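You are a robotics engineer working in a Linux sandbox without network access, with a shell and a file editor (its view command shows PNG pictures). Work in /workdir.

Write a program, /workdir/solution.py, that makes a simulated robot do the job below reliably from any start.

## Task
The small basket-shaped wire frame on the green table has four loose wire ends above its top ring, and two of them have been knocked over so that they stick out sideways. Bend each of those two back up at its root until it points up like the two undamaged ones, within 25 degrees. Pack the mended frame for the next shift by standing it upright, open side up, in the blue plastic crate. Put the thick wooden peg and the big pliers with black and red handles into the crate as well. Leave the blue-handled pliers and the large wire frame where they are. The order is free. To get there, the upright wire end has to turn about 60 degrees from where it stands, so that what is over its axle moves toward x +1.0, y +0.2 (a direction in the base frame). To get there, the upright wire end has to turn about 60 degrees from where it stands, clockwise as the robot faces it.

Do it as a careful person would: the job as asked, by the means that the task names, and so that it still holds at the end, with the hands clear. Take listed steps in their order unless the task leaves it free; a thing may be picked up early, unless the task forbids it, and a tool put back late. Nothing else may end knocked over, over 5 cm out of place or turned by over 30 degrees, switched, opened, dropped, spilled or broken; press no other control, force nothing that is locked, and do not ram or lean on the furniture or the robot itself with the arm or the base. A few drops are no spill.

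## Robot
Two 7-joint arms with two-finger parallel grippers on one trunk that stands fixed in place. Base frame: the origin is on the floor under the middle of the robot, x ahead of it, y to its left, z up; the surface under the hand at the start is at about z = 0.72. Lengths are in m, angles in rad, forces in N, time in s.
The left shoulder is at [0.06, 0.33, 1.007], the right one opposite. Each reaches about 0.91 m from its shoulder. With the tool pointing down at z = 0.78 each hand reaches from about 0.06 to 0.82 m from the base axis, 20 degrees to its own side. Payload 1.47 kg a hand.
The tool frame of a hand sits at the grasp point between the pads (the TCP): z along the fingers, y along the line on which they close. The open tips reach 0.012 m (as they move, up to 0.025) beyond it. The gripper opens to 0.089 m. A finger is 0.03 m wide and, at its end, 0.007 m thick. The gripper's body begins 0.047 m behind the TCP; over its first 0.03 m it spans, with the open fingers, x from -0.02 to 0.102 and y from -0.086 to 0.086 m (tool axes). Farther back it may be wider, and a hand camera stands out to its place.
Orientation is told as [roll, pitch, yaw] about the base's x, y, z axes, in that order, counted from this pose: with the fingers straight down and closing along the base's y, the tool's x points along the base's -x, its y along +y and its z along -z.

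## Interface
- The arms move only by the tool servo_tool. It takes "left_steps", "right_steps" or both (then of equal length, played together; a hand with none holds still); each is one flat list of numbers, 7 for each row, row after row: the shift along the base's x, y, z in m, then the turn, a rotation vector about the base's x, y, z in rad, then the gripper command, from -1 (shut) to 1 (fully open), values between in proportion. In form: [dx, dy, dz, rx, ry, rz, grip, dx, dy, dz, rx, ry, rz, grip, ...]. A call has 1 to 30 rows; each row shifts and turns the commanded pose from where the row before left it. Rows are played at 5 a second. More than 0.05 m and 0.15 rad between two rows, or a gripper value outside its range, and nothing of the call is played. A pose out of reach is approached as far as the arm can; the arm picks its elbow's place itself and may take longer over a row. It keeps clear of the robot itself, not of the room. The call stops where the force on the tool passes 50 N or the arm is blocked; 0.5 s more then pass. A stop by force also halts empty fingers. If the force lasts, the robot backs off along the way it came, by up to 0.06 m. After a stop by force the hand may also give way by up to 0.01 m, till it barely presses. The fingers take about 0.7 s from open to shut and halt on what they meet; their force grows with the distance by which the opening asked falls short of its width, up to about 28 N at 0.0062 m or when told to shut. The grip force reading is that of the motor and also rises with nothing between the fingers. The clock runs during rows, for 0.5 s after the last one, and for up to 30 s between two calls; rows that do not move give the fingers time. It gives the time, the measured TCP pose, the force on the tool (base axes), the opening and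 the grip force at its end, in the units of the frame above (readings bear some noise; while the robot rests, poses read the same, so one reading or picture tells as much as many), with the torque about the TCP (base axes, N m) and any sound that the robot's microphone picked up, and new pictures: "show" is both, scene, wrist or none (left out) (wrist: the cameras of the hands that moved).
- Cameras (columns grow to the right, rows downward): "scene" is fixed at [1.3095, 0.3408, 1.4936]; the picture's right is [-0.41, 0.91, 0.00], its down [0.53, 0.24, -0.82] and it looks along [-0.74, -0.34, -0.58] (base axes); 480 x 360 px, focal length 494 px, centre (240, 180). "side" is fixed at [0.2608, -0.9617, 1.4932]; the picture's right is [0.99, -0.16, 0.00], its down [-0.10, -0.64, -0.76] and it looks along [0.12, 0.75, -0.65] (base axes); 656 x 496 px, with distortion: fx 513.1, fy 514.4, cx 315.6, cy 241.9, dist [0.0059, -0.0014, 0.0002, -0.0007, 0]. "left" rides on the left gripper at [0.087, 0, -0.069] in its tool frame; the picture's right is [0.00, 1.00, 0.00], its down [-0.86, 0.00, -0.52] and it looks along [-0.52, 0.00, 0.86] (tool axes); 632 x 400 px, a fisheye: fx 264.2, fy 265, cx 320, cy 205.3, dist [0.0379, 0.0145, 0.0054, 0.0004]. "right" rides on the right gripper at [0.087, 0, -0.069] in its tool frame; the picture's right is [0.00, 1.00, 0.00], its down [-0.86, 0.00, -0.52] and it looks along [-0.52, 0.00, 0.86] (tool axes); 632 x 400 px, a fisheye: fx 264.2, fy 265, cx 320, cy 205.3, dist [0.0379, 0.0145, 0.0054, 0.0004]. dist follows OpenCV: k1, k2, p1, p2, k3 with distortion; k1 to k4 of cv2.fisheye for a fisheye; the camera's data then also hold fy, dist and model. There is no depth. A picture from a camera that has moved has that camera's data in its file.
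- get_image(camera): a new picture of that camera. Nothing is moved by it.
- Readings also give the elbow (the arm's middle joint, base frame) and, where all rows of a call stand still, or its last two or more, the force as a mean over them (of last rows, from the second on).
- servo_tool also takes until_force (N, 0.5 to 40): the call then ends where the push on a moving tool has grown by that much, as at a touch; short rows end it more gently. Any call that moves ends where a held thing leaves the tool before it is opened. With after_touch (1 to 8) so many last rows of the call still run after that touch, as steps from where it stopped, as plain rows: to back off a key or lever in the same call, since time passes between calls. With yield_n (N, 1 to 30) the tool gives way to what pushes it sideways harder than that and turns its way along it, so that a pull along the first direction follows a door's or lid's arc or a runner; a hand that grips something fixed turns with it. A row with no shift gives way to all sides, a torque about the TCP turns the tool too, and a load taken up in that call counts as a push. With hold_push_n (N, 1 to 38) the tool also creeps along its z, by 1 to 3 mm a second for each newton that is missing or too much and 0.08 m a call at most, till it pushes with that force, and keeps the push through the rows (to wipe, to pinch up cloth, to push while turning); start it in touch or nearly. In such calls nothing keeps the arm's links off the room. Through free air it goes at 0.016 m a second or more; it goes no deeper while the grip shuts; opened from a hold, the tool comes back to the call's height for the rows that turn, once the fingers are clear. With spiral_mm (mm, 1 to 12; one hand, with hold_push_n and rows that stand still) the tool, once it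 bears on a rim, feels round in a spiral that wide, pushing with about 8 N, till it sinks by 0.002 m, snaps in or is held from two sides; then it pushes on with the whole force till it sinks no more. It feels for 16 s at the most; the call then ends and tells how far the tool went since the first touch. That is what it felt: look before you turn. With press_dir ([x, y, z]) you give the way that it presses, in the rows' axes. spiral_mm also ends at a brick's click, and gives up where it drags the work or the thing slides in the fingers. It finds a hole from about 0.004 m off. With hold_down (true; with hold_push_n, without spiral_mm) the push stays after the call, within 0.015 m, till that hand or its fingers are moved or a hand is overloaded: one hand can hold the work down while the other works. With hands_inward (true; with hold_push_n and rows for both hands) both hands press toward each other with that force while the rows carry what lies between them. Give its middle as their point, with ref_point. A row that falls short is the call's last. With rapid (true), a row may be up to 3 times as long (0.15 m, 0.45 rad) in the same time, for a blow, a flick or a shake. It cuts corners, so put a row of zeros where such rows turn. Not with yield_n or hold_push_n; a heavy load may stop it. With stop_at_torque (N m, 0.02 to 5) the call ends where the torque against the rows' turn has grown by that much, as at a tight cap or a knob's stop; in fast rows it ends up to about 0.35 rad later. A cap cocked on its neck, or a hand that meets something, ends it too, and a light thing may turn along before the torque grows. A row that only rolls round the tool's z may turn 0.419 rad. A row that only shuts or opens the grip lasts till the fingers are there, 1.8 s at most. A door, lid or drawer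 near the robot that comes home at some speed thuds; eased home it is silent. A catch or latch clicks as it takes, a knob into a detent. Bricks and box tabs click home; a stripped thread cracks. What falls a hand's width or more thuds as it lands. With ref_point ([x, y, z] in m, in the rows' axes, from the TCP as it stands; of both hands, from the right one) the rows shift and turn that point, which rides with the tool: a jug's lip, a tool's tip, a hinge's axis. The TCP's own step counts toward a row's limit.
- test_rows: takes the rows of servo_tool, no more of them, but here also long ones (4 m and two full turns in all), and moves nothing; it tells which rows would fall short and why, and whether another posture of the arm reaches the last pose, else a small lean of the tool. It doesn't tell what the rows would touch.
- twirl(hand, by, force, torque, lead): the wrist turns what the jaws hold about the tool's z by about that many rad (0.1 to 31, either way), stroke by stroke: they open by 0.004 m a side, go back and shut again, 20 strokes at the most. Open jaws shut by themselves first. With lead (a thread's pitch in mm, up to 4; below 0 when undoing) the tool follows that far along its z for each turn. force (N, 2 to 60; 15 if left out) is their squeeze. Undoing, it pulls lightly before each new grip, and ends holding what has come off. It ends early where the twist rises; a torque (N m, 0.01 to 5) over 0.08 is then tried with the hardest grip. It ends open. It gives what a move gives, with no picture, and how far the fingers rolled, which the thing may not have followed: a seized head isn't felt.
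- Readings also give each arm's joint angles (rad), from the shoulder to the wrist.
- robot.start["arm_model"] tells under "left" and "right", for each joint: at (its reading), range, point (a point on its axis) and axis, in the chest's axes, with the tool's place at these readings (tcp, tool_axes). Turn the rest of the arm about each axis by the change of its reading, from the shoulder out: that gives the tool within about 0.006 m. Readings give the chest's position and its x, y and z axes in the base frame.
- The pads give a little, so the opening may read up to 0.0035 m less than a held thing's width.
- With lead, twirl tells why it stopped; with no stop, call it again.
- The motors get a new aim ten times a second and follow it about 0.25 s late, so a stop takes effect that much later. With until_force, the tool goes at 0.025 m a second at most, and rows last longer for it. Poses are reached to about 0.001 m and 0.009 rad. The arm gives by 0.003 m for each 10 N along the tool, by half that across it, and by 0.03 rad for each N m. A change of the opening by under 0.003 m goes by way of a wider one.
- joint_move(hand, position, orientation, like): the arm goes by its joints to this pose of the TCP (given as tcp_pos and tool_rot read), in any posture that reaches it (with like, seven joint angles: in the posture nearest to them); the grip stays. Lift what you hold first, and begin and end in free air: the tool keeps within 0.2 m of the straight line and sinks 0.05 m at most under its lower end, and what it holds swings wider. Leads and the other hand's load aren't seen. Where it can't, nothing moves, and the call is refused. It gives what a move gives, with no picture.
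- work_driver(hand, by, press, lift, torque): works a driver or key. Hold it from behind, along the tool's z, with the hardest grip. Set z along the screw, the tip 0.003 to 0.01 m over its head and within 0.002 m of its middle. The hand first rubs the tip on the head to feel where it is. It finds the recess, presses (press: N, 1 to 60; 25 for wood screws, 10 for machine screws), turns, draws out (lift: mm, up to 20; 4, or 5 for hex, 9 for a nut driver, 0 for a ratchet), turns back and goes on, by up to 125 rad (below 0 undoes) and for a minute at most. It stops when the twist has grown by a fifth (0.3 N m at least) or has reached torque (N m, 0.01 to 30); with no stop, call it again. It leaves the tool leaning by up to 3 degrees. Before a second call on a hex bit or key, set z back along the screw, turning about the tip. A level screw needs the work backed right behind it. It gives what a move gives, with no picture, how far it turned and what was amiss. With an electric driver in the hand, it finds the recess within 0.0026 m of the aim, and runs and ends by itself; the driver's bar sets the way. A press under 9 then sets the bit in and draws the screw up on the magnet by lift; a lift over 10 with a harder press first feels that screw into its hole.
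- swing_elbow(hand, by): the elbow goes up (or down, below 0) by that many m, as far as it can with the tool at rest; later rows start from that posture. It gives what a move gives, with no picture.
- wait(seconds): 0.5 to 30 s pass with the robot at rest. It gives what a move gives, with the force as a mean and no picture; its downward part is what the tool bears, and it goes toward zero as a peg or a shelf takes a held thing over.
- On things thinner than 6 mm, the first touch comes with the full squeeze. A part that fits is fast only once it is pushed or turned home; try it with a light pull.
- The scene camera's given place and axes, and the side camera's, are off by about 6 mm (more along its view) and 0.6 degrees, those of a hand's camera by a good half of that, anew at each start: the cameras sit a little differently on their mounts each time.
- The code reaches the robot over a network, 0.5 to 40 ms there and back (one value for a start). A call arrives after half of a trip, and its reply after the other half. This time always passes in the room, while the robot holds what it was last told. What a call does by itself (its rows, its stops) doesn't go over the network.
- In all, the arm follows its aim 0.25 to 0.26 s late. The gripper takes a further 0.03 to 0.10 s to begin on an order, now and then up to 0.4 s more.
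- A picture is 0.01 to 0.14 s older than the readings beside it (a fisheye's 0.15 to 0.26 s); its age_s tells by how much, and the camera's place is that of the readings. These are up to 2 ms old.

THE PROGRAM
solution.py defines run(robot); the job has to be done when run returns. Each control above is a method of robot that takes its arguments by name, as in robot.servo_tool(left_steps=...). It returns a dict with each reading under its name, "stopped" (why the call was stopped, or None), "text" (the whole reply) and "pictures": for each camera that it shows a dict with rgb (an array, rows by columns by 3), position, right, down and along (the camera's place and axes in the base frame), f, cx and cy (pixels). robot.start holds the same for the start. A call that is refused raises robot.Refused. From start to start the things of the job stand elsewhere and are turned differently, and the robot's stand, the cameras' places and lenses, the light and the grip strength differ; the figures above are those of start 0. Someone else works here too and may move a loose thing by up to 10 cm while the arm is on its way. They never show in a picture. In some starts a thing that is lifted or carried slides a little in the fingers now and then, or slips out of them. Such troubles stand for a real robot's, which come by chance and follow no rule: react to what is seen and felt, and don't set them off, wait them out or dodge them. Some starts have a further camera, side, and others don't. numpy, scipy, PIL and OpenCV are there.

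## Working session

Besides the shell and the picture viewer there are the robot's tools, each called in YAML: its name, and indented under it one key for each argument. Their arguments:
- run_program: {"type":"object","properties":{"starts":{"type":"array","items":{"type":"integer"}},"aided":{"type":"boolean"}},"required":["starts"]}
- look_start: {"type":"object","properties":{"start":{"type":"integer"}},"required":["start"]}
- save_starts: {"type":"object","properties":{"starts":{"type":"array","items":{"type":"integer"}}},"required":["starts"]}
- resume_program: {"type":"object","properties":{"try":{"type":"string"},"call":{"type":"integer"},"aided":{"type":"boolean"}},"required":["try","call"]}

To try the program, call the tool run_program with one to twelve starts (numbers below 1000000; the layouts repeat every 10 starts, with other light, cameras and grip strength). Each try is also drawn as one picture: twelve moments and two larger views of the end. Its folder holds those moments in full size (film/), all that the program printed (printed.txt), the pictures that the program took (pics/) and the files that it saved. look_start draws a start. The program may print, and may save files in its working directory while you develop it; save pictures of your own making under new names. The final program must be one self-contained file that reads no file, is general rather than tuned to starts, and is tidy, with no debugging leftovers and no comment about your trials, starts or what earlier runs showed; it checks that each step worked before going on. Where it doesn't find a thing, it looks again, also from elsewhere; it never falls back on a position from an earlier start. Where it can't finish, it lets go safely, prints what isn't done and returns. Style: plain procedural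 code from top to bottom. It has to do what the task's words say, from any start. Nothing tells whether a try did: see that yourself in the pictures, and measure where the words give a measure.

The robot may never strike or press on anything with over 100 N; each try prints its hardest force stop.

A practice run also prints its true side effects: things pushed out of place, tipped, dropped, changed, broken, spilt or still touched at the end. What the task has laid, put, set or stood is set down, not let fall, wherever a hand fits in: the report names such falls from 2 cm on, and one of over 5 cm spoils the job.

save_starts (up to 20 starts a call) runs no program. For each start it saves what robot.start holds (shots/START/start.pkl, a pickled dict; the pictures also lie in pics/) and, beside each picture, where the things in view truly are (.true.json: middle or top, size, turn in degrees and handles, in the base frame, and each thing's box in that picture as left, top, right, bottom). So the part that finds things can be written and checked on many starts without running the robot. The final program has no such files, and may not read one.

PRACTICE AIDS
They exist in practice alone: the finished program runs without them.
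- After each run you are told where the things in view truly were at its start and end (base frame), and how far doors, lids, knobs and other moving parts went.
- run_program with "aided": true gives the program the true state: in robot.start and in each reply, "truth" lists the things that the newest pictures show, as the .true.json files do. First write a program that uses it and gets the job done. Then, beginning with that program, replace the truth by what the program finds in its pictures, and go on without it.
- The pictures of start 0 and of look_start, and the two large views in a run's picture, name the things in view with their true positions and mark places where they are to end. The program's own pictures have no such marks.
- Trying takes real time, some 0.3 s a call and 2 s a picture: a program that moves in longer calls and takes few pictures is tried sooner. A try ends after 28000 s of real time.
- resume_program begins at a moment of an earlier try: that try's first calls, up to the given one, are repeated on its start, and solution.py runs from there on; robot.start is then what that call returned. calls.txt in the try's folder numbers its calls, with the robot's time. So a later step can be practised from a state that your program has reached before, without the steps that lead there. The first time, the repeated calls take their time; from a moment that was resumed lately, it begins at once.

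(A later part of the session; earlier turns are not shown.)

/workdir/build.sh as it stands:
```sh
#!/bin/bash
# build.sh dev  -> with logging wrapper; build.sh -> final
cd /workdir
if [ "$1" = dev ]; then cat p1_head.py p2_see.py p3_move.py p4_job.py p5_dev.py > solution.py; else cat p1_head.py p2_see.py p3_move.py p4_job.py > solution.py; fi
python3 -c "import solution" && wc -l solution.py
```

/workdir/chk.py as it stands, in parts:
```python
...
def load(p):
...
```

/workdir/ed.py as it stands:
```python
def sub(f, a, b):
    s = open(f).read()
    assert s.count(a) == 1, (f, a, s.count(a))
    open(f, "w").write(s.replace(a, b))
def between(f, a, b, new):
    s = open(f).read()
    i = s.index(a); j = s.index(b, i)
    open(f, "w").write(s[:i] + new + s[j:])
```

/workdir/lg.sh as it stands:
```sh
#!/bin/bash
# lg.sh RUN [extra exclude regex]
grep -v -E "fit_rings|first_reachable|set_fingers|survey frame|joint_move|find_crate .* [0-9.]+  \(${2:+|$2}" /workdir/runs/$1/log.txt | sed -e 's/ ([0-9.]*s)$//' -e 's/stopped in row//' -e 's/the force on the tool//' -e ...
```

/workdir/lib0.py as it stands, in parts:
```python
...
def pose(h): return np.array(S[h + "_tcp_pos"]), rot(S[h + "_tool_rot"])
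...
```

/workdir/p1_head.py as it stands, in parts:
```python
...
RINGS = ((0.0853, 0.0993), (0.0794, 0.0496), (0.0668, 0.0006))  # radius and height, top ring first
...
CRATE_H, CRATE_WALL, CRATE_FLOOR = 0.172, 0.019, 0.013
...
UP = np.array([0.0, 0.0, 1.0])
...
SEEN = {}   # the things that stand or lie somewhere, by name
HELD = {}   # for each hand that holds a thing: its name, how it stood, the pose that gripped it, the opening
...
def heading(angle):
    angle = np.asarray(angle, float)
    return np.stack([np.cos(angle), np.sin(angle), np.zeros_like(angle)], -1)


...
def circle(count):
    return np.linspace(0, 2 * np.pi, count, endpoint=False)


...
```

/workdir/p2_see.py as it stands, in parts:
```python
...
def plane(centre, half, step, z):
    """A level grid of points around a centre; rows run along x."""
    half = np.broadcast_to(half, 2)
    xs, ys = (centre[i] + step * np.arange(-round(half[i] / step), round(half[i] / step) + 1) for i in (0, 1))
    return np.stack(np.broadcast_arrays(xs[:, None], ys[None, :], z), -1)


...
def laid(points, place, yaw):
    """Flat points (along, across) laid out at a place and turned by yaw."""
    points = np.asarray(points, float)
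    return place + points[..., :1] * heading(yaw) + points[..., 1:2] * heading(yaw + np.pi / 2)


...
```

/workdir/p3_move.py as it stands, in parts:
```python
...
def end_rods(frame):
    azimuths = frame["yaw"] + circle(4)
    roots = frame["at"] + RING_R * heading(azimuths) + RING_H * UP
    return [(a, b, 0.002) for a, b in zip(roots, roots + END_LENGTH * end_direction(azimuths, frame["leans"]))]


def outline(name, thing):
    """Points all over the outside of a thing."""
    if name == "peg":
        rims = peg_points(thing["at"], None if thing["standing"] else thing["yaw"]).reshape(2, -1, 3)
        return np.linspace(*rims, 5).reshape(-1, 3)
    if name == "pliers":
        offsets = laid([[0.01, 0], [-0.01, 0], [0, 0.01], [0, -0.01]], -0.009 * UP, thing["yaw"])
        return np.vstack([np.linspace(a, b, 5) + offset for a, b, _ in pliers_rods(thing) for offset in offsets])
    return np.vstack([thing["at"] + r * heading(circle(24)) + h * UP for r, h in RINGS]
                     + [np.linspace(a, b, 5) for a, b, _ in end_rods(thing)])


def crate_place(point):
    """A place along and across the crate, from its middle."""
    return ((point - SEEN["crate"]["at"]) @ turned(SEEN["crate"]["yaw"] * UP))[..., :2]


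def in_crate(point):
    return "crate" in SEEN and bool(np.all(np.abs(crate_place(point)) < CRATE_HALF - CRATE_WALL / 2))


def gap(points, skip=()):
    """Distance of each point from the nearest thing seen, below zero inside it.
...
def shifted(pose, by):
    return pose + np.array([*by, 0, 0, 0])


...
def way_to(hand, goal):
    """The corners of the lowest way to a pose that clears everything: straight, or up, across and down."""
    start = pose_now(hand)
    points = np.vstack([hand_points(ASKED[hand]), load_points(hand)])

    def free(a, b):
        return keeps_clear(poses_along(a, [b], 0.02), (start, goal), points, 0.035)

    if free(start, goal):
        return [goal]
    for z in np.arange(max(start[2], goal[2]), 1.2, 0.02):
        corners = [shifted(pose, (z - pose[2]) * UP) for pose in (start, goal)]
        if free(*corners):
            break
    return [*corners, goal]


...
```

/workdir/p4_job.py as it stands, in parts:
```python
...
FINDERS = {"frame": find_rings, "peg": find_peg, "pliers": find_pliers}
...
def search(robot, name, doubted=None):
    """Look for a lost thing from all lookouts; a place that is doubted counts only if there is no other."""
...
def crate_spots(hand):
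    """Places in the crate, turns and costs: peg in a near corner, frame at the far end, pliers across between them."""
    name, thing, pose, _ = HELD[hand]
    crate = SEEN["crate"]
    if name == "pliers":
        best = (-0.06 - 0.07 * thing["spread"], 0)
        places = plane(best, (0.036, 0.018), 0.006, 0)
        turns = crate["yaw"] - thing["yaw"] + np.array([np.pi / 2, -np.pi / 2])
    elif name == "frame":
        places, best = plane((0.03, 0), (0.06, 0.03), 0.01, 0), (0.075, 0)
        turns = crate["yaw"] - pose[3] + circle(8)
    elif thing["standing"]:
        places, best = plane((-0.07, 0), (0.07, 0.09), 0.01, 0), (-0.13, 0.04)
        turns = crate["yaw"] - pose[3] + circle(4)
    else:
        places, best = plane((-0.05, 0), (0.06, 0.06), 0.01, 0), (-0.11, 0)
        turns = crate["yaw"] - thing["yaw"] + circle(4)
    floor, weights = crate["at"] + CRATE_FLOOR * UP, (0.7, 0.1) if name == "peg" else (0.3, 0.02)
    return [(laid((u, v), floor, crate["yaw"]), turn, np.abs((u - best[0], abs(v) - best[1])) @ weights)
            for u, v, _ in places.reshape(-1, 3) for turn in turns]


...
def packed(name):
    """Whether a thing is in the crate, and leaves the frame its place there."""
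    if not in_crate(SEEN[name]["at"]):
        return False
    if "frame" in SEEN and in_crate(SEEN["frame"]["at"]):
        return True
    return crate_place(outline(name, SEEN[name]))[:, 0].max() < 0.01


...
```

View /workdir/v/m032.png

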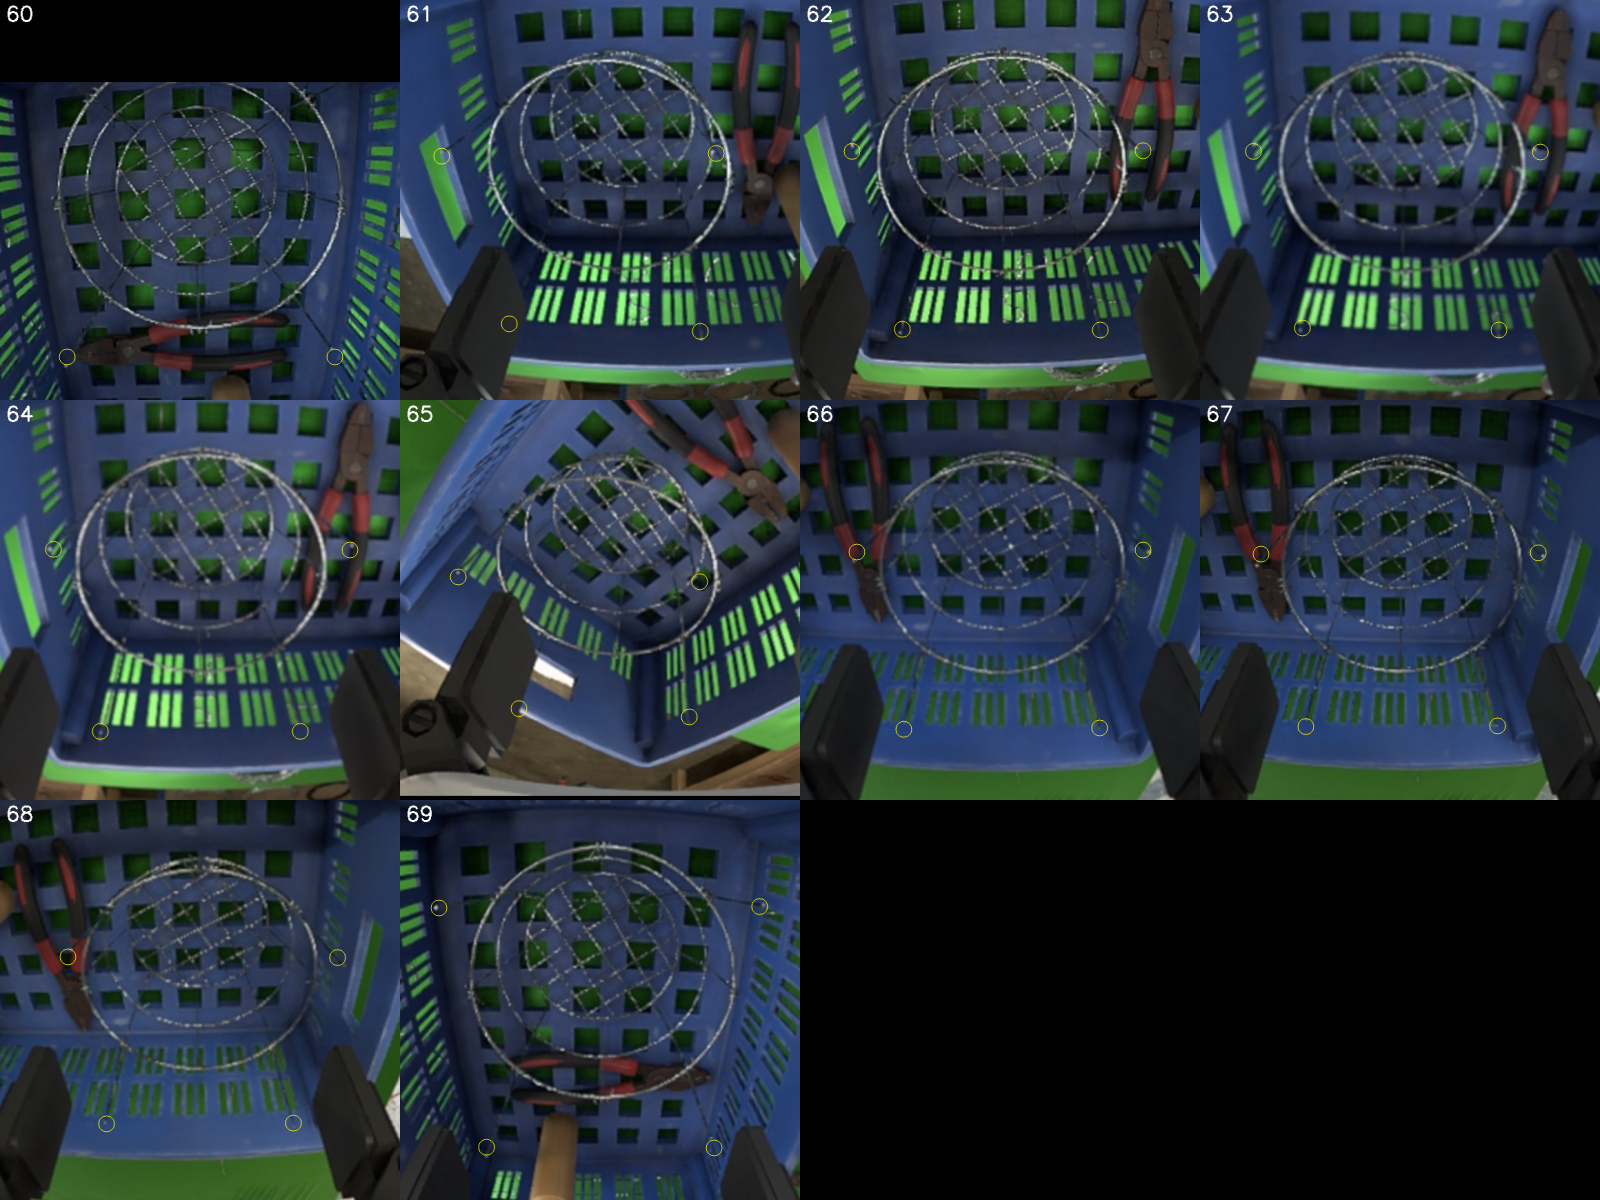

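View /workdir/runs/032_start65/film.png

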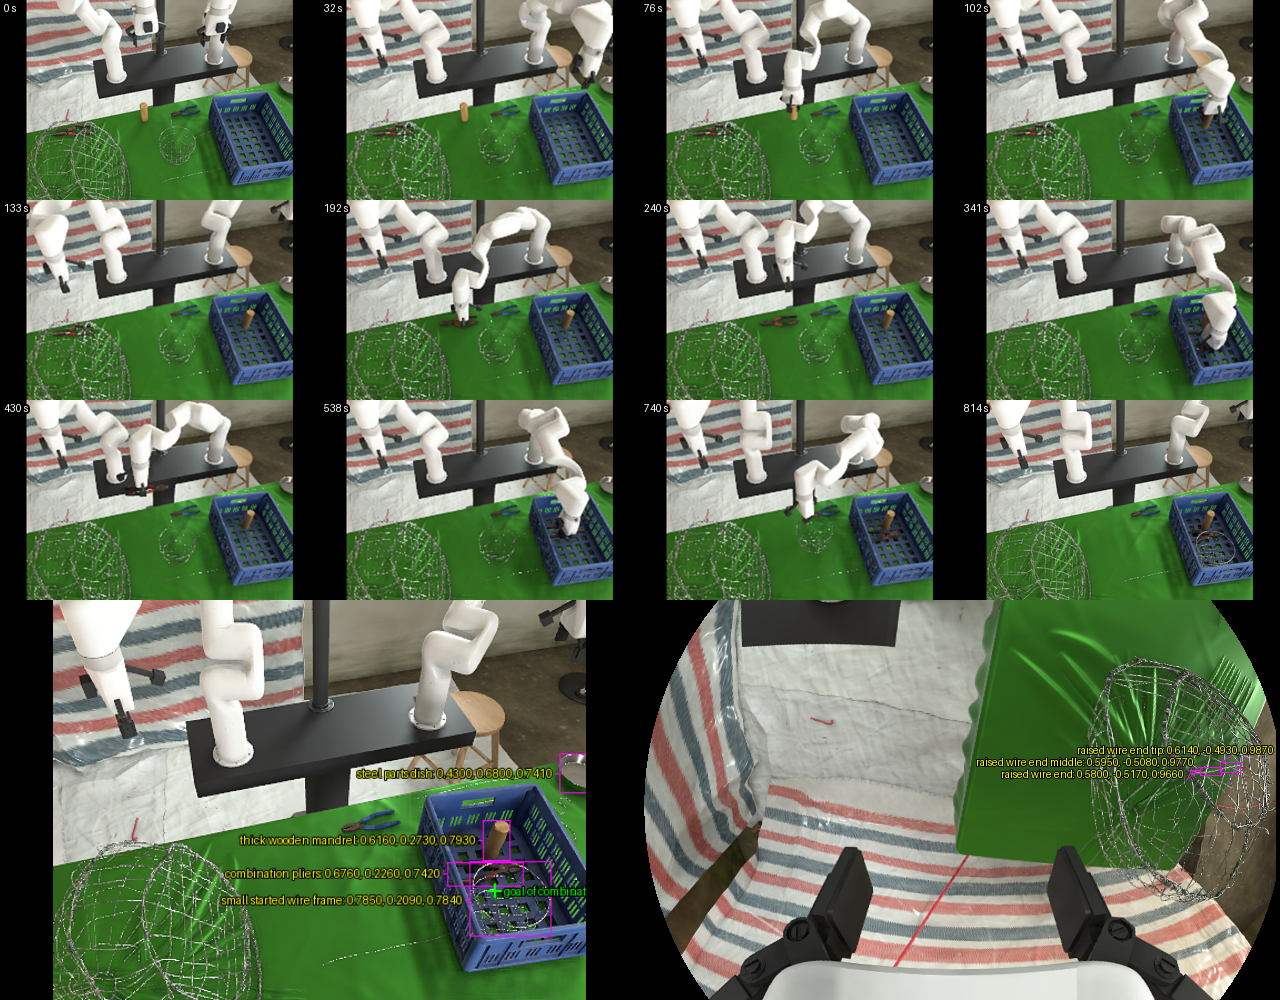

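```bash
cd /workdir && cat > trc.py <<'E'
import sys
sys.argv=[sys.argv[0],'none']+sys.argv[1:]
exec(open('/workdir/chk.py').read().split('tiles=[]')[0])
d='/workdir/runs/'+sys.argv[2]; c=np.array([float(x) for x in sys.argv[3:6]]); a,b=int(sys.argv[6]),int(sys.argv[7])
S.SEEN['crate']={'at':np.array([c[0],c[1],.72]),'yaw':np.radians(c[2])}
for p in sorted(glob.glob(d+'/pics/*_left.png')):
    n=int(os.path.basename(p)[:3])
    if not a<=n<=b: continue
    pic,place=load(p); s=f"{n} tcp {np.round(place,3)}"
    if S.in_crate(place):
        s+=f" uv {np.round(S.crate_place(place),3)} yaw {np.degrees(np.arctan2(-pic['right'][1],-pic['right'][0]))-90:.0f}"
        for name in ('peg','pliers'):
            t=S.FINDERS[name](pic,S.SEEN['crate']['at'],0.16,.733)
            if t['score']>.6: s+=f" | {name} {np.round(S.crate_place(t['at']),3)} sc {t['score']:.2f}"+(f" yaw {np.degrees(t['yaw']):.0f} spr {np.degrees(t['spread']):.0f} maxu {S.crate_place(S.outline(name,t))[:,0].max():.3f}" if name=='pliers' else '')
    print(s)
E
python3 trc.py 032_start65 .711 .233 -7 40 370
```

```text
40 tcp [ 0.398 -0.208  0.981]
45 tcp [ 0.412 -0.235  0.903]
63 tcp [0.613 0.271 1.054] uv [-0.102  0.026] yaw -7
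76 tcp [0.613 0.272 0.98 ] uv [-0.102  0.027] yaw 0 | peg [-0.1    0.028] sc 0.97
118 tcp [ 0.395 -0.21   0.978]
123 tcp [ 0.437 -0.245  0.832]
128 tcp [ 0.434 -0.246  0.739]
144 tcp [ 0.399 -0.208  0.982]
148 tcp [ 0.435 -0.241  0.83 ]
154 tcp [ 0.432 -0.241  0.74 ]
170 tcp [ 0.401 -0.21   0.98 ]
175 tcp [ 0.433 -0.244  0.832]
181 tcp [ 0.431 -0.244  0.741]
192 tcp [0.682 0.217 0.986] uv [-0.027 -0.02 ] yaw -97
203 tcp [0.686 0.233 0.98 ] uv [-0.025 -0.003] yaw -90 | peg [-0.101  0.024] sc 0.95 | pliers [-0.024 -0.002] sc 0.85 yaw 84 spr 0 maxu 0.011
209 tcp [0.709 0.214 0.851] uv [ 0.    -0.019] yaw -270 | peg [-0.106  0.028] sc 0.96 | pliers [-0.028  0.001] sc 0.90 yaw 84 spr 0 maxu 0.007
219 tcp [0.685 0.235 0.977] uv [-0.027 -0.001] yaw -270 | peg [-0.103  0.029] sc 0.96 | pliers [-0.013  0.003] sc 0.88 yaw 84 spr 32 maxu 0.062
223 tcp [0.738 0.225 0.849] uv [ 0.028 -0.005] yaw -73 | pliers [-0.01  -0.001] sc 0.81 yaw 84 spr 30 maxu 0.064
229 tcp [0.739 0.224 0.758] uv [ 0.029 -0.005] yaw -73
247 tcp [ 0.41  -0.197  0.98 ]
252 tcp [ 0.428 -0.2    0.834]
257 tcp [ 0.425 -0.205  0.745]
267 tcp [ 0.413 -0.197  0.98 ]
271 tcp [ 0.435 -0.235  0.828]
276 tcp [ 0.433 -0.235  0.741]
286 tcp [0.684 0.215 0.985] uv [-0.025 -0.021] yaw -97 | pliers [-0.125  0.022] sc 0.65 yaw 49 spr 0 maxu -0.064
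297 tcp [0.687 0.235 0.982] uv [-0.024 -0.001] yaw -90 | peg [-0.099  0.025] sc 0.93 | pliers [-0.024 -0.003] sc 0.85 yaw 83 spr 0 maxu 0.011
302 tcp [0.706 0.21  0.846] uv [-0.002 -0.023] yaw -270 | peg [-0.103  0.029] sc 0.96 | pliers [-0.027  0.   ] sc 0.89 yaw 84 spr 0 maxu 0.008
308 tcp [0.709 0.214 0.76 ] uv [-0.    -0.019] yaw -270 | pliers [-0.028  0.001] sc 0.65 yaw 84 spr 0 maxu 0.008
317 tcp [0.685 0.204 0.991] uv [-0.022 -0.032] yaw 90 | pliers [-0.138 -0.121] sc 0.70 yaw 262 spr 8 maxu -0.092
321 tcp [0.652 0.238 1.1  ] uv [-0.059 -0.002] yaw 84 | pliers [-0.073 -0.146] sc 0.70 yaw 283 spr 25 maxu -0.030
325 tcp [0.644 0.291 1.101] uv [-0.073  0.05 ] yaw -5 | peg [0.041 0.062] sc 0.65 | pliers [-0.214  0.062] sc 0.68 yaw 152 spr 44 maxu -0.105
331 tcp [0.627 0.243 1.102] uv [-0.084  0.   ] yaw -156 | peg [-0.101  0.026] sc 0.85 | pliers [ 0.109 -0.068] sc 0.70 yaw 18 spr 21 maxu 0.204
337 tcp [0.628 0.244 1.101] uv [-0.083  0.001] yaw -213 | pliers [ 0.115 -0.13 ] sc 0.70 yaw 43 spr 0 maxu 0.184
349 tcp [0.661 0.225 0.98 ] uv [-0.048 -0.014] yaw -270 | peg [-0.101  0.031] sc 0.97 | pliers [-0.046 -0.011] sc 0.89 yaw 81 spr 5 maxu -0.009
353 tcp [ 0.6   -0.069  0.984]
359 tcp [ 0.548 -0.105  0.978]
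363 tcp [ 0.602 -0.066  0.896]
368 tcp [ 0.603 -0.067  0.806]
```

```bash
cd /workdir && cat > trr.py <<'E'
import sys
sys.argv=[sys.argv[0],'none']+sys.argv[1:]
exec(open('/workdir/chk.py').read().split('tiles=[]')[0])
d='/workdir/runs/'+sys.argv[2]; a,b=int(sys.argv[3]),int(sys.argv[4])
for p in sorted(glob.glob(d+'/pics/*.png')):
    n=int(os.path.basename(p)[:3])
    if not a<=n<=b or not re.search('left|right',p): continue
    pic,place=load(p); s=f"{os.path.basename(p)[:-4]} tcp {np.round(place,3)}"
    z=-0.52*pic['down']+0.86*pic['along']; s+=f" z {np.round(z,2)}"
    print(s)
E
python3 trr.py 032_start68 1 400 | awk '{$1=$1};1' | cut -c1-70
```

```text
005_left tcp [0.499 0. 1.119] z [-0. 0. -1.01]
010_right tcp [ 0.42 -0.422 1.148] z [-0. -0. -1.01]
015_left tcp [0.502 0. 1.12 ] z [-0. 0.01 -1. ]
020_right tcp [5.000e-01 1.000e-03 1.121e+00] z [-0. -0. -1.]
025_left tcp [0.42 0.418 1.148] z [ 0. -0.01 -1. ]
030_right tcp [ 0.421 -0.421 1.149] z [-0. 0. -1.]
035_left tcp [0.45 0.203 1.152] z [ 0. 0. -1.]
040_right tcp [ 0.447 -0.201 1.152] z [-0.01 -0. -1. ]
046_left tcp [0.586 0.307 1.098] z [-0. -0.01 -1. ]
051_left tcp [0.583 0.309 1.102] z [ 0. -0. -1.01]
056_left tcp [0.571 0.041 0.981] z [-0. 0. -1.01]
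061_left tcp [ 0.578 -0.031 0.979] z [-0. 0. -1.]
065_left tcp [ 0.312 -0.085 0.982] z [ 0.01 0. -1. ]
074_right tcp [ 0.3 -0.613 0.98 ] z [-0. -0. -1.01]
079_right tcp [ 0.307 -0.608 0.83 ] z [ 0. 0. -1.]
090_right tcp [ 0.299 -0.623 0.98 ] z [-0. 0. -1.]
094_right tcp [ 0.318 -0.671 0.98 ] z [ 0. -0. -1.]
103_right tcp [ 0.32 -0.652 0.828] z [-0.01 -0. -1.01]
109_right tcp [ 0.326 -0.649 0.74 ] z [ 0. -0. -1.]
127_right tcp [ 0.289 -0.543 0.979] z [ 0. -0. -1.]
131_right tcp [ 0.309 -0.635 0.982] z [ 0. 0. -1.]
138_right tcp [ 0.309 -0.617 0.829] z [-0. 0. -1.]
144_right tcp [ 0.317 -0.615 0.74 ] z [-0. 0. -1.01]
165_left tcp [ 0.389 -0.221 0.98 ] z [-0. -0. -1.]
171_left tcp [ 0.397 -0.198 0.829] z [-0. 0. -1.]
177_left tcp [ 0.394 -0.203 0.74 ] z [-0. 0. -1.01]
188_left tcp [0.523 0.31 0.988] z [-0. -0. -1.01]
199_left tcp [0.521 0.291 0.981] z [-0. 0.01 -1. ]
204_left tcp [0.563 0.042 0.982] z [-0. -0. -1.01]
208_left tcp [ 0.577 -0.03 0.98 ] z [-0.01 -0. -1. ]
213_left tcp [ 0.495 -0.071 0.898] z [ 0.08 0.12 -0.99]
218_left tcp [ 0.492 -0.068 0.805] z [ 0.07 0.12 -0.99]
236_left tcp [ 0.46 -0.142 0.981] z [-0. -0. -1.]
241_left tcp [ 0.518 -0.091 0.98 ] z [ 0. 0. -1.]
248_right tcp [ 0.419 -0.008 0.889] z [ 0.12 -0.73 -0.67]
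252_right tcp [ 0.426 -0.06 0.84 ] z [ 0.13 -0.73 -0.67]
267_left tcp [ 0.465 -0.143 0.981] z [ 0. -0. -1.]
276_left tcp [ 0.516 -0.096 0.98 ] z [ 0. 0. -1.]
280_left tcp [0.595 0.003 0.891] z [-0.04 -0.74 -0.68]
284_left tcp [ 0.586 -0.051 0.839] z [-0.04 -0.74 -0.68]
294_left tcp [ 0.503 -0.094 0.982] z [ 0. 0. -1.]
299_left tcp [ 0.466 -0.149 0.982] z [ 0. -0. -1.01]
303_left tcp [ 0.467 -0.15 0.979] z [-0.01 0. -1.01]
309_left tcp [ 0.521 -0.094 0.98 ] z [ 0. -0. -1.]
314_left tcp [ 0.433 -0.153 0.898] z [ 0.14 0.01 -1. ]
319_left tcp [ 0.435 -0.152 0.808] z [ 0.14 0.01 -1. ]
329_left tcp [0.569 0.296 1.027] z [ 0.13 0.01 -1. ]
339_left tcp [0.648 0.347 0.98 ] z [-0. 0. -1.]
344_left tcp [0.704 0.289 0.979] z [-0.01 -0. -1. ]
348_left tcp [0.652 0.244 0.98 ] z [ 0. -0. -1.01]
352_left tcp [ 0.307 -0.087 0.979] z [ 0. -0. -1.01]
356_left tcp [ 0.312 -0.08 0.905] z [-0. 0. -1.]
369_left tcp [0.45 0.34 1.059] z [-0. -0. -1.]
380_left tcp [0.448 0.343 0.98 ] z [ 0. 0. -1.]
384_left tcp [0.519 0.286 0.98 ] z [-0. -0. -1.]
388_left tcp [0.456 0.341 0.98 ] z [-0. 0. -1.]
392_left tcp [0.702 0.3 0.981] z [ 0. 0. -1.01]
396_left tcp [0.651 0.347 0.981] z [ 0. 0. -1.01]
```

```bash
cd /workdir && sed -n '205,250p' runs/032_start68/calls.txt | tr '\n' ';'; python3 - <<'E'
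import cv2, numpy as np
d='/workdir/runs/032_start68/pics/'
ims=[cv2.imread(d+n+'.png') for n in ('248_right','252_right','267_left','090_right')]
cv2.imwrite('/workdir/v/m.png',np.vstack([np.hstack(ims[:2]),np.hstack(ims[2:])]))
E
```

```text
205 358.1 s wait;206 358.1 s get_image;207 364.4 s servo_tool;208 364.4 s test_rows;209 369.1 s servo_tool;210 370.8 s servo_tool;211 371.8 s wait;212 371.9 s get_image;213 373.9 s servo_tool;214 377.3 s servo_tool;215 378.3 s wait;216 378.3 s get_image;217 379.6 s servo_tool;218 381.9 s servo_tool;219 382.8 s servo_tool;220 383.9 s servo_tool;221 385.0 s servo_tool;222 387.2 s servo_tool;223 390.9 s servo_tool;224 391.6 s servo_tool;225 392.3 s servo_tool;226 395.3 s joint_move;227 395.4 s test_rows;228 400.1 s servo_tool;229 401.1 s wait;230 401.1 s get_image;231 402.0 s servo_tool;232 404.7 s joint_move;233 406.9 s servo_tool;234 406.9 s test_rows;235 413.8 s servo_tool;236 416.4 s servo_tool;237 417.4 s wait;238 417.4 s get_image;239 417.6 s test_rows;240 421.1 s servo_tool;241 422.1 s wait;242 422.1 s get_image;243 423.4 s servo_tool;244 426.9 s servo_tool;245 427.9 s wait;246 427.9 s get_image;247 429.1 s servo_tool;248 432.2 s servo_tool;249 433.2 s servo_tool;250 434.7 s servo_tool;
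```

View /workdir/v/m.png

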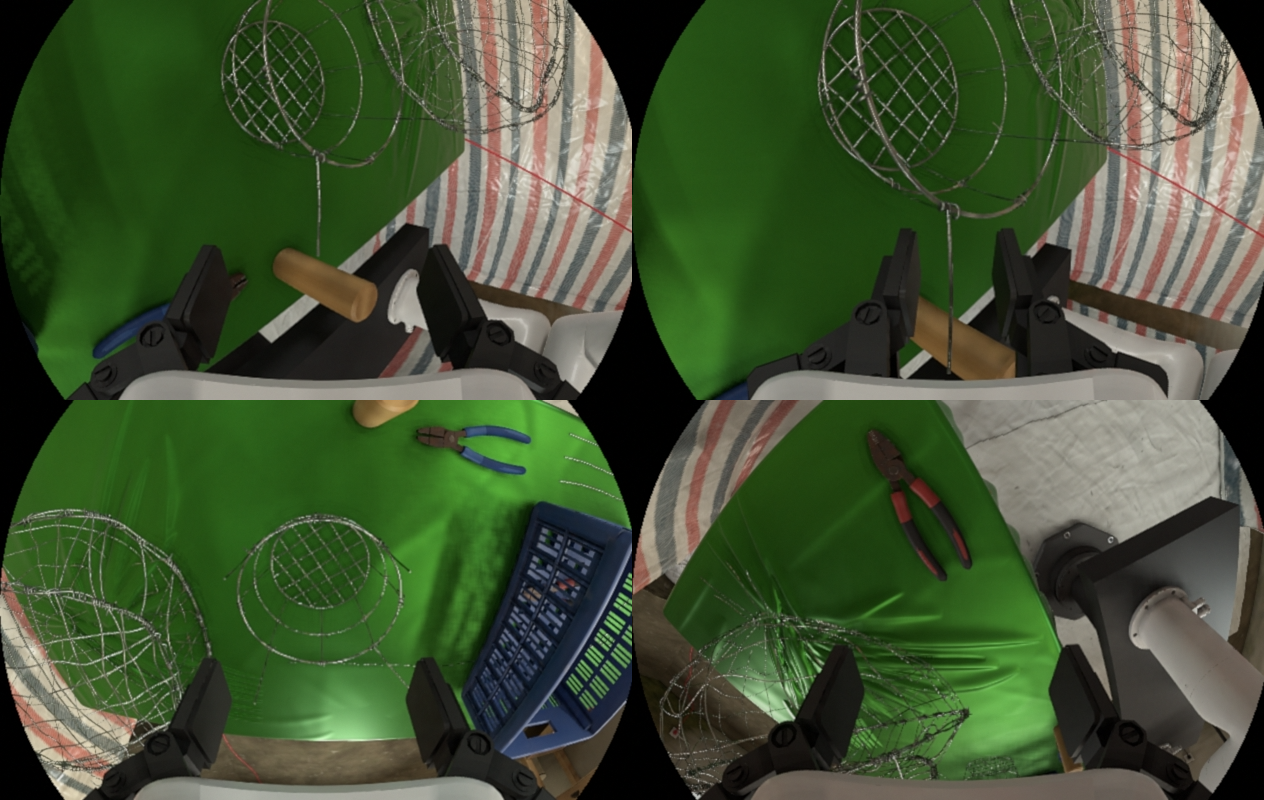

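```bash
cd /workdir && cat > solution.py <<'E'
def run(robot):
    s = robot.start
    print({k: s[k] for k in s if k.startswith("right_") or k in ("stopped", "left_tcp_pos", "left_elbow")})
E
```

```text
(no output)
```

resume_program:
  try: "032_start68"
  call: 223

```text
start 68: the program ran to its end; ended at 391 s after 0 calls; force stops 0; side effects: none; picture: runs/034_start68/film.png
truly, at the start (base frame, m): small started wire frame middle [0.54, 0.0, 0.77], turned 180.0 degrees; crate top [0.581, 0.309, 0.733], turned 180.0 degrees; thick wooden mandrel middle [0.31, -0.09, 0.78], turned 34.0 degrees; combination pliers middle [0.294, -0.616, 0.728], turned -122.0 degrees; pliers handle middle [0.343, 0.062, 0.726], turned to 6.0 degrees (shut 0.0, open 32.0); raised wire end tip middle [0.514, -0.443, 0.987], turned to -0.0 degrees (shut 0.0, open 178.0); small blue pliers middle [0.319, 0.05, 0.727], turned -85.0 degrees; raised wire end middle middle [0.495, -0.458, 0.977], turned to 0.0 degrees (shut 0.0, open 178.0); raised wire end middle [0.48, -0.467, 0.966], turned to -0.0 degrees (shut 0.0, open 178.0); plastic crate middle [0.581, 0.308, 0.806], turned 180.0 degrees
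truly, at the end (base frame, m): small started wire frame middle [0.511, -0.141, 0.77], turned 125.0 degrees; crate top [0.581, 0.309, 0.733], turned 180.0 degrees; thick wooden mandrel middle [0.31, -0.09, 0.78], turned 34.0 degrees; combination pliers middle [0.511, 0.289, 0.741], turned -88.0 degrees; raised wire end tip middle [0.514, -0.443, 0.987], turned to -0.0 degrees (shut 0.0, open 178.0); raised wire end middle middle [0.495, -0.458, 0.977], turned to 0.0 degrees (shut 0.0, open 178.0); raised wire end middle [0.48, -0.467, 0.966], turned to -0.0 degrees (shut 0.0, open 178.0); upright wire end tip middle [0.451, -0.208, 0.879], turned to -0.0 degrees (shut 0.0, open 178.0); straight wire end middle middle [0.499, -0.354, 0.86], turned to -0.0 degrees (shut 0.0, open 178.0); upright wire end middle middle [0.452, -0.207, 0.851], turned to -0.0 degrees (shut 0.0, open 178.0); short hooked wire end middle middle [0.682, -0.51, 0.988], turned to 0.0 degrees (shut 0.0, open 178.0); large wire frame middle [0.606, -0.516, 0.87], turned 180.0 degrees; wire S-hook middle [0.41, 0.62, 0.722], turned -55.0 degrees; steel parts dish middle [0.33, 0.73, 0.741], turned 180.0 degrees; long cut length of wire middle [0.27, 0.395, 0.721]; middle cut length of wire middle [0.339, 0.38, 0.721]
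truly, parts that move: pliers handle turns from 0 (shut) to 32 (open) degrees: 6 at the start, -0 to 6 on the way, 6 at the end; raised wire end tip turns from 0 (shut) to 178 (open) degrees: -0 at the start, -0 to -0 on the way, -0 at the end; raised wire end middle turns from 0 (shut) to 178 (open) degrees: 0 at the start, 0 to 0 on the way, 0 at the end; raised wire end turns from 0 (shut) to 178 (open) degrees: -0 at the start, -0 to -0 on the way, -0 at the end; pliers handle turns from 0 (shut) to 32 (open) degrees: 6 at the start, 6 to 6 on the way, 6 at the end; pliers handle turns from 0 (shut) to 32 (open) degrees: 1 at the start, 1 to 1 on the way, 1 at the end; short hooked wire end middle turns from 0 (shut) to 178 (open) degrees: 0 at the start, 0 to 0 on the way, 0 at the end; pliers handle turns from 0 (shut) to 32 (open) degrees: -0 at the start, -0 to -0 on the way, -0 at the end
{'stopped': "stopped in row 9 (right hand): the arm was blocked (arm near the robot's body); the commanded pose is now the measured one", 'left_tcp_pos': [0.2999, 0.5559, 1.121], 'left_elbow': [0.0296, 0.6189, 1.0842], 'right_tcp_pos': [0.4655, -0.3024, 1.1368], 'right_tool_rot': [-0.552, -0.498, -2.145], 'right_ft_force': [-0.2, -0.7, 0.9], 'right_moment': [0.1, -0.08, -0.06], 'right_grip_width': 0.0886, 'right_grip_force': 0.1, 'right_joint angles': [0.129, 1.025, 0.513, -0.08, -0.56, 2.911, -0.789], 'right_elbow': [0.33, -0.27, 1.122]}
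```

```bash
cd /workdir && python3 - <<'E'
from ed import *
f='p3_move.py'
sub(f,'''    for z in np.arange(max(start[2], goal[2]), 1.2, 0.02):
        corners = [shifted(pose, (z - pose[2]) * UP) for pose in (start, goal)]
''','''    for z in np.arange(max(start[2], goal[2]) if hand in HELD else start[2], 1.2, 0.02):
        corners = [shifted(pose, max(z - pose[2], 0) * UP) for pose in (start, goal)]
''')
sub(f,'''    return np.vstack([thing["at"] + r * heading(circle(24)) + h * UP for r, h in RINGS]
                     + [np.linspace(a, b, 5) for a, b, _ in end_rods(thing)])
''','''    return np.vstack([thing["at"] + ring_points(), *(np.linspace(a, b, 5) for a, b, _ in end_rods(thing))])
''')
sub(f,'''def outline(name, thing):''','''def ring_points():
    return np.vstack([r * heading(circle(24)) + h * UP for r, h in RINGS])


def outline(name, thing):''')
f='p4_job.py'
sub(f,'''    return crate_place(outline(name, SEEN[name]))[:, 0].max() < 0.01
''','''    crate = SEEN["crate"]
    feet = laid(plane((0.07, 0), (0.01, 0.02), 0.01, 0), crate["at"] + CRATE_FLOOR * UP, crate["yaw"])
    return gap(feet[:, :, None] + ring_points(), set(SEEN) - {name}).min(-1).max() > 0.008
''')
E
./build.sh dev && python3 - <<'E'
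import numpy as np, solution as S
S.SEEN['crate']={'at':np.array([.6,.3,.72]),'yaw':0.0}
for u in (-.036,-.024,-.018,-.012,-.006,0,.01):
    r=[]
    for spread in (0,.1,.55):
        S.SEEN['pliers']={'at':np.array([.6+u,.3,.733]),'yaw':np.pi/2,'spread':spread}
        r.append(bool(S.packed('pliers')))
    print(u,r)
for u,v in ((-.05,0),(-.03,0),(-.02,.1),(0,.1),(.1,0)):
    S.SEEN['peg']={'at':np.array([.6+u,.3+v,.733]),'yaw':0,'standing':True}; print('peg',u,v,S.packed('peg'))
E
```

```text
1487 solution.py
-0.036 [True, True, True]
-0.024 [True, True, False]
-0.018 [False, False, False]
-0.012 [False, False, False]
-0.006 [False, False, False]
0 [False, False, False]
0.01 [False, False, False]
peg -0.05 0 True
peg -0.03 0 False
peg -0.02 0.1 True
peg 0 0.1 True
peg 0.1 0 True
```

run_program:
  starts: [65]

```text
start 65: the program ran to its end; ended at 1102 s after 639 calls; force stops 0; side effects: none; picture: runs/035_start65/film.png
truly, at the start (base frame, m): small started wire frame middle [0.66, -0.125, 0.77], turned 164.0 degrees; crate top [0.711, 0.233, 0.733], turned 173.0 degrees; thick wooden mandrel middle [0.415, -0.231, 0.78], turned -4.0 degrees; combination pliers middle [0.394, -0.612, 0.728], turned -94.0 degrees; small blue pliers middle [0.419, 0.0, 0.727], turned -85.0 degrees; pliers handle middle [0.443, 0.012, 0.726], turned to 6.0 degrees (shut 0.0, open 32.0)
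truly, at the end (base frame, m): small started wire frame middle [0.779, 0.205, 0.784], turned 160.0 degrees; crate top [0.711, 0.233, 0.733], turned 173.0 degrees; thick wooden mandrel middle [0.612, 0.273, 0.793], turned 139.0 degrees; combination pliers middle [0.56, -0.098, 0.728], turned -111.0 degrees; pliers handle middle [0.588, -0.094, 0.728], turned to -0.0 degrees (shut 0.0, open 32.0); pliers handle middle [0.443, 0.012, 0.726], turned to 6.0 degrees (shut 0.0, open 32.0); small blue pliers middle [0.419, 0.0, 0.727], turned -85.0 degrees; long piece of binding wire middle [0.792, 0.054, 0.721]; plastic crate middle [0.711, 0.233, 0.806], turned 173.0 degrees; raised wire end middle middle [0.595, -0.508, 0.977], turned to 0.0 degrees (shut 0.0, open 178.0); raised wire end tip middle [0.614, -0.493, 0.987], turned to -0.0 degrees (shut 0.0, open 178.0); short cut length of wire middle [0.404, 0.31, 0.721]; middle cut length of wire middle [0.439, 0.33, 0.721]
truly, parts that move: pliers handle turns from 0 (shut) to 32 (open) degrees: 6 at the start, -0 to 6 on the way, -0 at the end; raised wire end middle turns from 0 (shut) to 178 (open) degrees: 0 at the start, 0 to 0 on the way, 0 at the end; raised wire end tip turns from 0 (shut) to 178 (open) degrees: -0 at the start, -0 to -0 on the way, -0 at the end; pliers handle turns from 0 (shut) to 32 (open) degrees: 1 at the start, 1 to 1 on the way, 1 at the end; pliers handle turns from 0 (shut) to 32 (open) degrees: 6 at the start, 6 to 6 on the way, 6 at the end; raised wire end turns from 0 (shut) to 178 (open) degrees: -0 at the start, -0 to -0 on the way, -0 at the end; short hooked wire end middle turns from 0 (shut) to 178 (open) degrees: 0 at the start, 0 to 0 on the way, 0 at the end; upright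 wire end turns from 0 (shut) to 178 (open) degrees: -60 at the start, -60 to 1.7 on the way, 1.7 at the end
Trouble: the hand met something on its way to the pliers
Trouble: the crate is no longer where it was
Trouble: the crate is no longer where it was
Trouble: the crate is no longer where it was
Trouble: the pliers met something on its way into the crate
Trouble: the pliers met something on its way into the crate
Trouble: the pliers met something on its way into the crate
Trouble: the pliers met something on its way into the crate
Trouble: the crate is no longer where it was
time cap
```

```bash
cd /workdir && grep -n "first_reachable\|  test" runs/035_start65/log.txt | sed -n 5,12p | cut -c1-220; W=150 ./lg.sh 035_start65 'confirm |pliers_shown|unwind' | head -90
```

```text
13:[46] #27 first_reachable left [ 0.4  -0.21  0.98  0.52  0.    0.  ] room 0.040 spare 0.049 merit 0.047 of 319 (0.0s)
16:[50] #31 first_reachable left [ 0.4  -0.21  0.98  0.52  0.    0.  ] room 0.040 spare 0.048 merit 0.047 of 319 (0.0s)
18:[53] #35 first_reachable left [ 0.41 -0.23  0.81  0.52  0.    0.  ] room 0.025 spare 0.043 merit 0.035 of 39 (0.0s)
25:[69] #45 first_reachable left [ 0.61  0.27  0.82  3.03 -0.   -0.01] room 0.019 spare 0.080 merit 0.006 of 275 (0.0s)
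32:[106] #58 first_reachable left [0.61 0.27 0.98 3.14 0.   0.  ] room 0.040 spare 0.102 merit 0.050 of 330 (0.0s)
34:[112] #63 first_reachable right [ 0.4  -0.62  0.98 -5.76  0.    0.  ] room 0.040 spare 0.098 merit 0.049 of 324 (0.0s)
36:[123] #69 first_reachable right [ 0.38 -0.6   0.74 -1.51  0.    0.  ] room 0.024 spare 0.048 merit 0.032 of 2 (0.0s)
43:[147] #81 first_reachable right [ 0.4  -0.61  0.98 -5.76  0.    0.  ] room 0.040 spare 0.098 merit 0.049 of 324 (0.0s)
[32] #17 locate_crate crate [0.71 0.232] yaw -7 sc 0.98
[46] #26 locate frame [ 0.658 -0.126 ] yaw 88 sc 0.92 leans [64 64 4 4] sure 0.39
[50] #30 locate peg [ 0.413 -0.234 ] yaw 0 sc 0.95 standing
[53] #34 locate peg [ 0.413 -0.234 ] yaw 0 sc 0.95 standing
[53] #35 plan_grasp left straight [ 0.41 -0.23 0.81 0.52 0. 0. ] room 0.025
[69] #44 pick peg left w 0.0398 gf 26.9 F [1.1, 0.2, -1.4] M [-0.04, 0.03, -0.02]
[88] #49 carry left w 0.0398 gf 27.4 F [-0.6, -1.0, 0.2] M [0.04, -0.01, -0.03]
[89] #51 find_crate [0.71 0.232] 0.98 check
[97] call 53 22 (left hand): touch [0.6119, 0.2733, 0.8231] {F: [-1.0, -0.6, 0.2] g: 26.8}
[106] #57 put left w 0.0889 gf 0.1 F [0.0, -0.5, 0.1] M [0.01, 0.01, -0.01]
[109] #61 locate peg [0.616 0.274 0.733] yaw 0 sc 0.96 standing
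[123] #68 locate pliers [ 0.404 -0.615 ] yaw 266 sc 0.88 spread 0
[123] #69 plan_grasp right one handle [ 0.38 -0.6 0.74 -1.51 0. 0. ] room 0.024
[141] call 78 8 (right hand): touch [0.3749, -0.59, 0.7562] {F: [-0.3, -0.5, -0.4] g: 0.0}
[143] pick FAILED the hand met something on its way to the pliers
[161] #91 locate pliers [ 0.413 -0.676 ] yaw 314 sc 0.86 spread 1
[161] #92 plan_grasp right both handles [ 0.4 -0.66 0.74 -3.94 0. 0. ] room 0.021
[182] #104 pick pliers right w 0.0609 gf 27.7 F [0.2, -0.3, -3.2] M [0.0, -0.01, 0.02]
[190] #107 carry right w 0.0609 gf 27.8 F [-0.1, 0.6, -3.7] M [0.02, 0.03, -0.01]
[190] call 108 22 (right hand): touch [0.4217, -0.2042, 0.741] {F: [-0.2, 0.0, -2.5] g: 27.5}
[199] #112 put right w 0.0886 gf 0.1 F [0.4, 0.6, 0.4] M [-0.03, -0.01, 0.0]
[210] #117 locate pliers [ 0.429 -0.221 ] yaw 293 sc 0.91 spread 0
[210] #118 plan_grasp left both handles [ 0.42 -0.2 0.74 1.97 0. 0. ] room 0.025
[227] #129 pick pliers left w 0.0615 gf 27.5 F [0.5, -0.2, -3.1] M [0.02, 0.01, -0.02]
[244] #134 carry left w 0.0615 gf 27.5 F [-0.2, 0.8, -3.1] M [0.01, 0.03, -0.02]
[245] #136 find_crate [0.71 0.232] 0.60 check
[260] #148 locate_crate crate [0.764 0.173] yaw -3 sc 0.92
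[260] put FAILED the crate is no longer where it was
[263] #150 carry left w 0.0615 gf 27.4 F [0.4, -0.2, -3.1] M [0.02, 0.0, 0.0]
[264] #152 find_crate [0.764 0.173] 0.48 check
[279] #164 locate_crate crate [0.777 0.277] yaw 78 sc 0.91
[279] put FAILED the crate is no longer where it was
[283] #166 carry left w 0.0615 gf 27.3 F [0.3, 0.7, -3.0] M [0.03, 0.0, -0.03]
[284] #168 find_crate [0.777 0.277] 0.43 check
[300] #184 locate_crate crate [0.751 0.18 ] yaw 84 sc 0.98
[300] put FAILED the crate is no longer where it was
[309] #187 carry left w 0.0615 gf 27.3 F [-0.9, -0.6, -2.3] M [-0.01, -0.02, -0.02]
[310] #189 find_crate [0.751 0.18 ] 0.60 check
[326] #205 locate_crate crate [0.751 0.179] yaw 84 sc 0.96
[333] call 207 6 (left hand): touch [0.7057, 0.1255, 0.9113] {F: [0.1, -0.3, -1.4] g: 27.8}
[337] put FAILED the pliers met something on its way into the crate
[350] #212 carry left w 0.0615 gf 28.2 F [-0.3, -0.2, -3.3] M [0.02, 0.04, -0.02]
[370] call 216 17 (left hand): touch [0.4242, -0.2009, 0.742] {F: [-0.1, 0.5, -2.7] g: 27.7}
[378] #220 put left w 0.0888 gf 0.1 F [-0.1, -0.3, -0.2] M [0.0, -0.01, -0.04]
[381] #224 locate pliers [ 0.433 -0.22 ] yaw 292 sc 0.91 spread 0
[381] #225 plan_grasp left both handles [ 0.43 -0.2 0.74 1.95 0. 0. ] room 0.025
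[399] #236 pick pliers left w 0.0614 gf 27.2 F [-0.8, 0.0, -3.1] M [-0.01, 0.0, 0.03]
[410] #240 carry left w 0.0614 gf 26.9 F [1.1, 0.6, -4.1] M [0.04, 0.02, -0.01]
[411] #242 find_crate [0.751 0.179] 0.58 check
[428] locate_crate FAILED the crate could not be measured
[434] call 260 6 (left hand): touch [0.7053, 0.1256, 0.9117] {F: [0.0, -0.3, -1.2] g: 27.4}
[438] put FAILED the pliers met something on its way into the crate
[451] #265 carry left w 0.0614 gf 27.7 F [-0.2, 0.5, -3.0] M [0.03, -0.01, -0.03]
[471] call 269 17 (left hand): touch [0.4183, -0.1997, 0.7424] {F: [-0.5, -0.2, -4.0] g: 27.4}
[479] #273 put left w 0.0889 gf 0.0 F [0.8, -0.1, -0.7] M [-0.07, -0.04, 0.0]
[482] #277 locate pliers [ 0.428 -0.219 ] yaw 292 sc 0.91 spread 0
[482] #278 plan_grasp left both handles [ 0.42 -0.2 0.74 1.95 0. 0. ] room 0.025
[501] #289 pick pliers left w 0.0613 gf 25.6 F [0.2, 0.0, -3.3] M [0.0, 0.03, 0.01]
[512] #293 carry left w 0.0613 gf 26.0 F [-0.1, -0.5, -3.5] M [0.02, 0.01, 0.0]
[513] #295 find_crate [0.751 0.179] 0.61 check
[529] #311 locate_crate crate [0.752 0.179] yaw 84 sc 0.96
[536] call 313 6 (left hand): touch [0.71, 0.1254, 0.9117] {F: [0.9, -0.7, -2.0] g: 26.1}
[540] put FAILED the pliers met something on its way into the crate
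[553] #318 carry left w 0.0613 gf 26.4 F [-0.1, -0.1, -3.2] M [0.04, 0.03, 0.02]
[573] call 322 17 (left hand): touch [0.4244, -0.2021, 0.7418] {F: [0.1, -1.0, -3.1] g: 26.6}
[582] #326 put left w 0.0889 gf 0.1 F [0.2, -0.6, -0.6] M [0.03, -0.03, 0.01]
[585] #330 locate pliers [ 0.433 -0.22 ] yaw 289 sc 0.91 spread 0
[585] #331 plan_grasp left both handles [ 0.43 -0.2 0.74 1.91 0. 0. ] room 0.025
[602] #343 pick pliers left w 0.0613 gf 28.1 F [0.2, 0.2, -3.0] M [0.0, -0.04, -0.01]
[613] #347 carry left w 0.0613 gf 27.9 F [0.3, 0.7, -3.0] M [-0.01, 0.0, 0.01]
[614] #349 find_crate [0.752 0.179] 0.56 check
[630] locate_crate FAILED the crate could not be measured
[637] call 367 8 (left hand): touch [0.7121, 0.1379, 0.8694] {F: [0.2, 2.1, -2.3] g: 27.8}
[643] put FAILED the pliers met something on its way into the crate
[656] #372 carry left w 0.0613 gf 28.0 F [-0.4, -0.2, -3.2] M [0.0, -0.03, -0.01]
[670] call 375 26 (left hand): touch [0.422, -0.2044, 0.7413] {F: [0.2, 0.9, -1.0] g: 27.8}
[681] #379 put left w 0.0882 gf 0.0 F [-0.4, -0.1, 0.3] M [0.04, 0.04, 0.0]
[694] #388 locate frame [ 0.658 -0.126 ] yaw 88 sc 0.96 leans [64 64 4 5] sure 0.35
[694] #388 bending_spots 12 [(array([ 0.59, -0.16, 0.72]), (0.6981317007977319), (0.017428468363585525))]
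[704] #391 plan_grasp right ring [ 0.6 -0.18 0.81 -3.96 0.1 -0.1 ] room 0.012
[725] #403 pick frame right w 0.0041 gf 26.0 F [0.0, 0.0, -1.1] M [-0.04, 0.06, -0.02]
[730] #406 carry right w 0.0041 gf 25.2 F [-0.3, 0.3, -0.3] M [-0.06, 0.0, 0.02]
[730] call 407 24 (right hand): touch [0.5817, -0.2437, 0.8045] {F: [-0.6, -0.4, 0.3] g: 25.4}
[739] #411 put right w 0.0888 gf 0.0 F [0.4, 0.9, -0.2] M [0.0, 0.02, -0.01]
[762] #423 locate frame [ 0.593 -0.158 ] yaw 37 sc 0.94 leans [ 4 64 65 4] sure 0.40
[782] #436 bend 2
[802] #446 locate frame [ 0.593 -0.16 ] yaw 36 sc 0.95 leans [ 4 63 3 4] sure 0.28
[825] #460 bend 1
[848] #472 locate frame [ 0.594 -0.167 ] yaw 36 sc 0.95 leans [4 2 3 5] sure 0.30
[861] #481 locate frame [ 0.594 -0.167 ] yaw 36 sc 0.94 leans [4 2 3 4] sure 0.35
```

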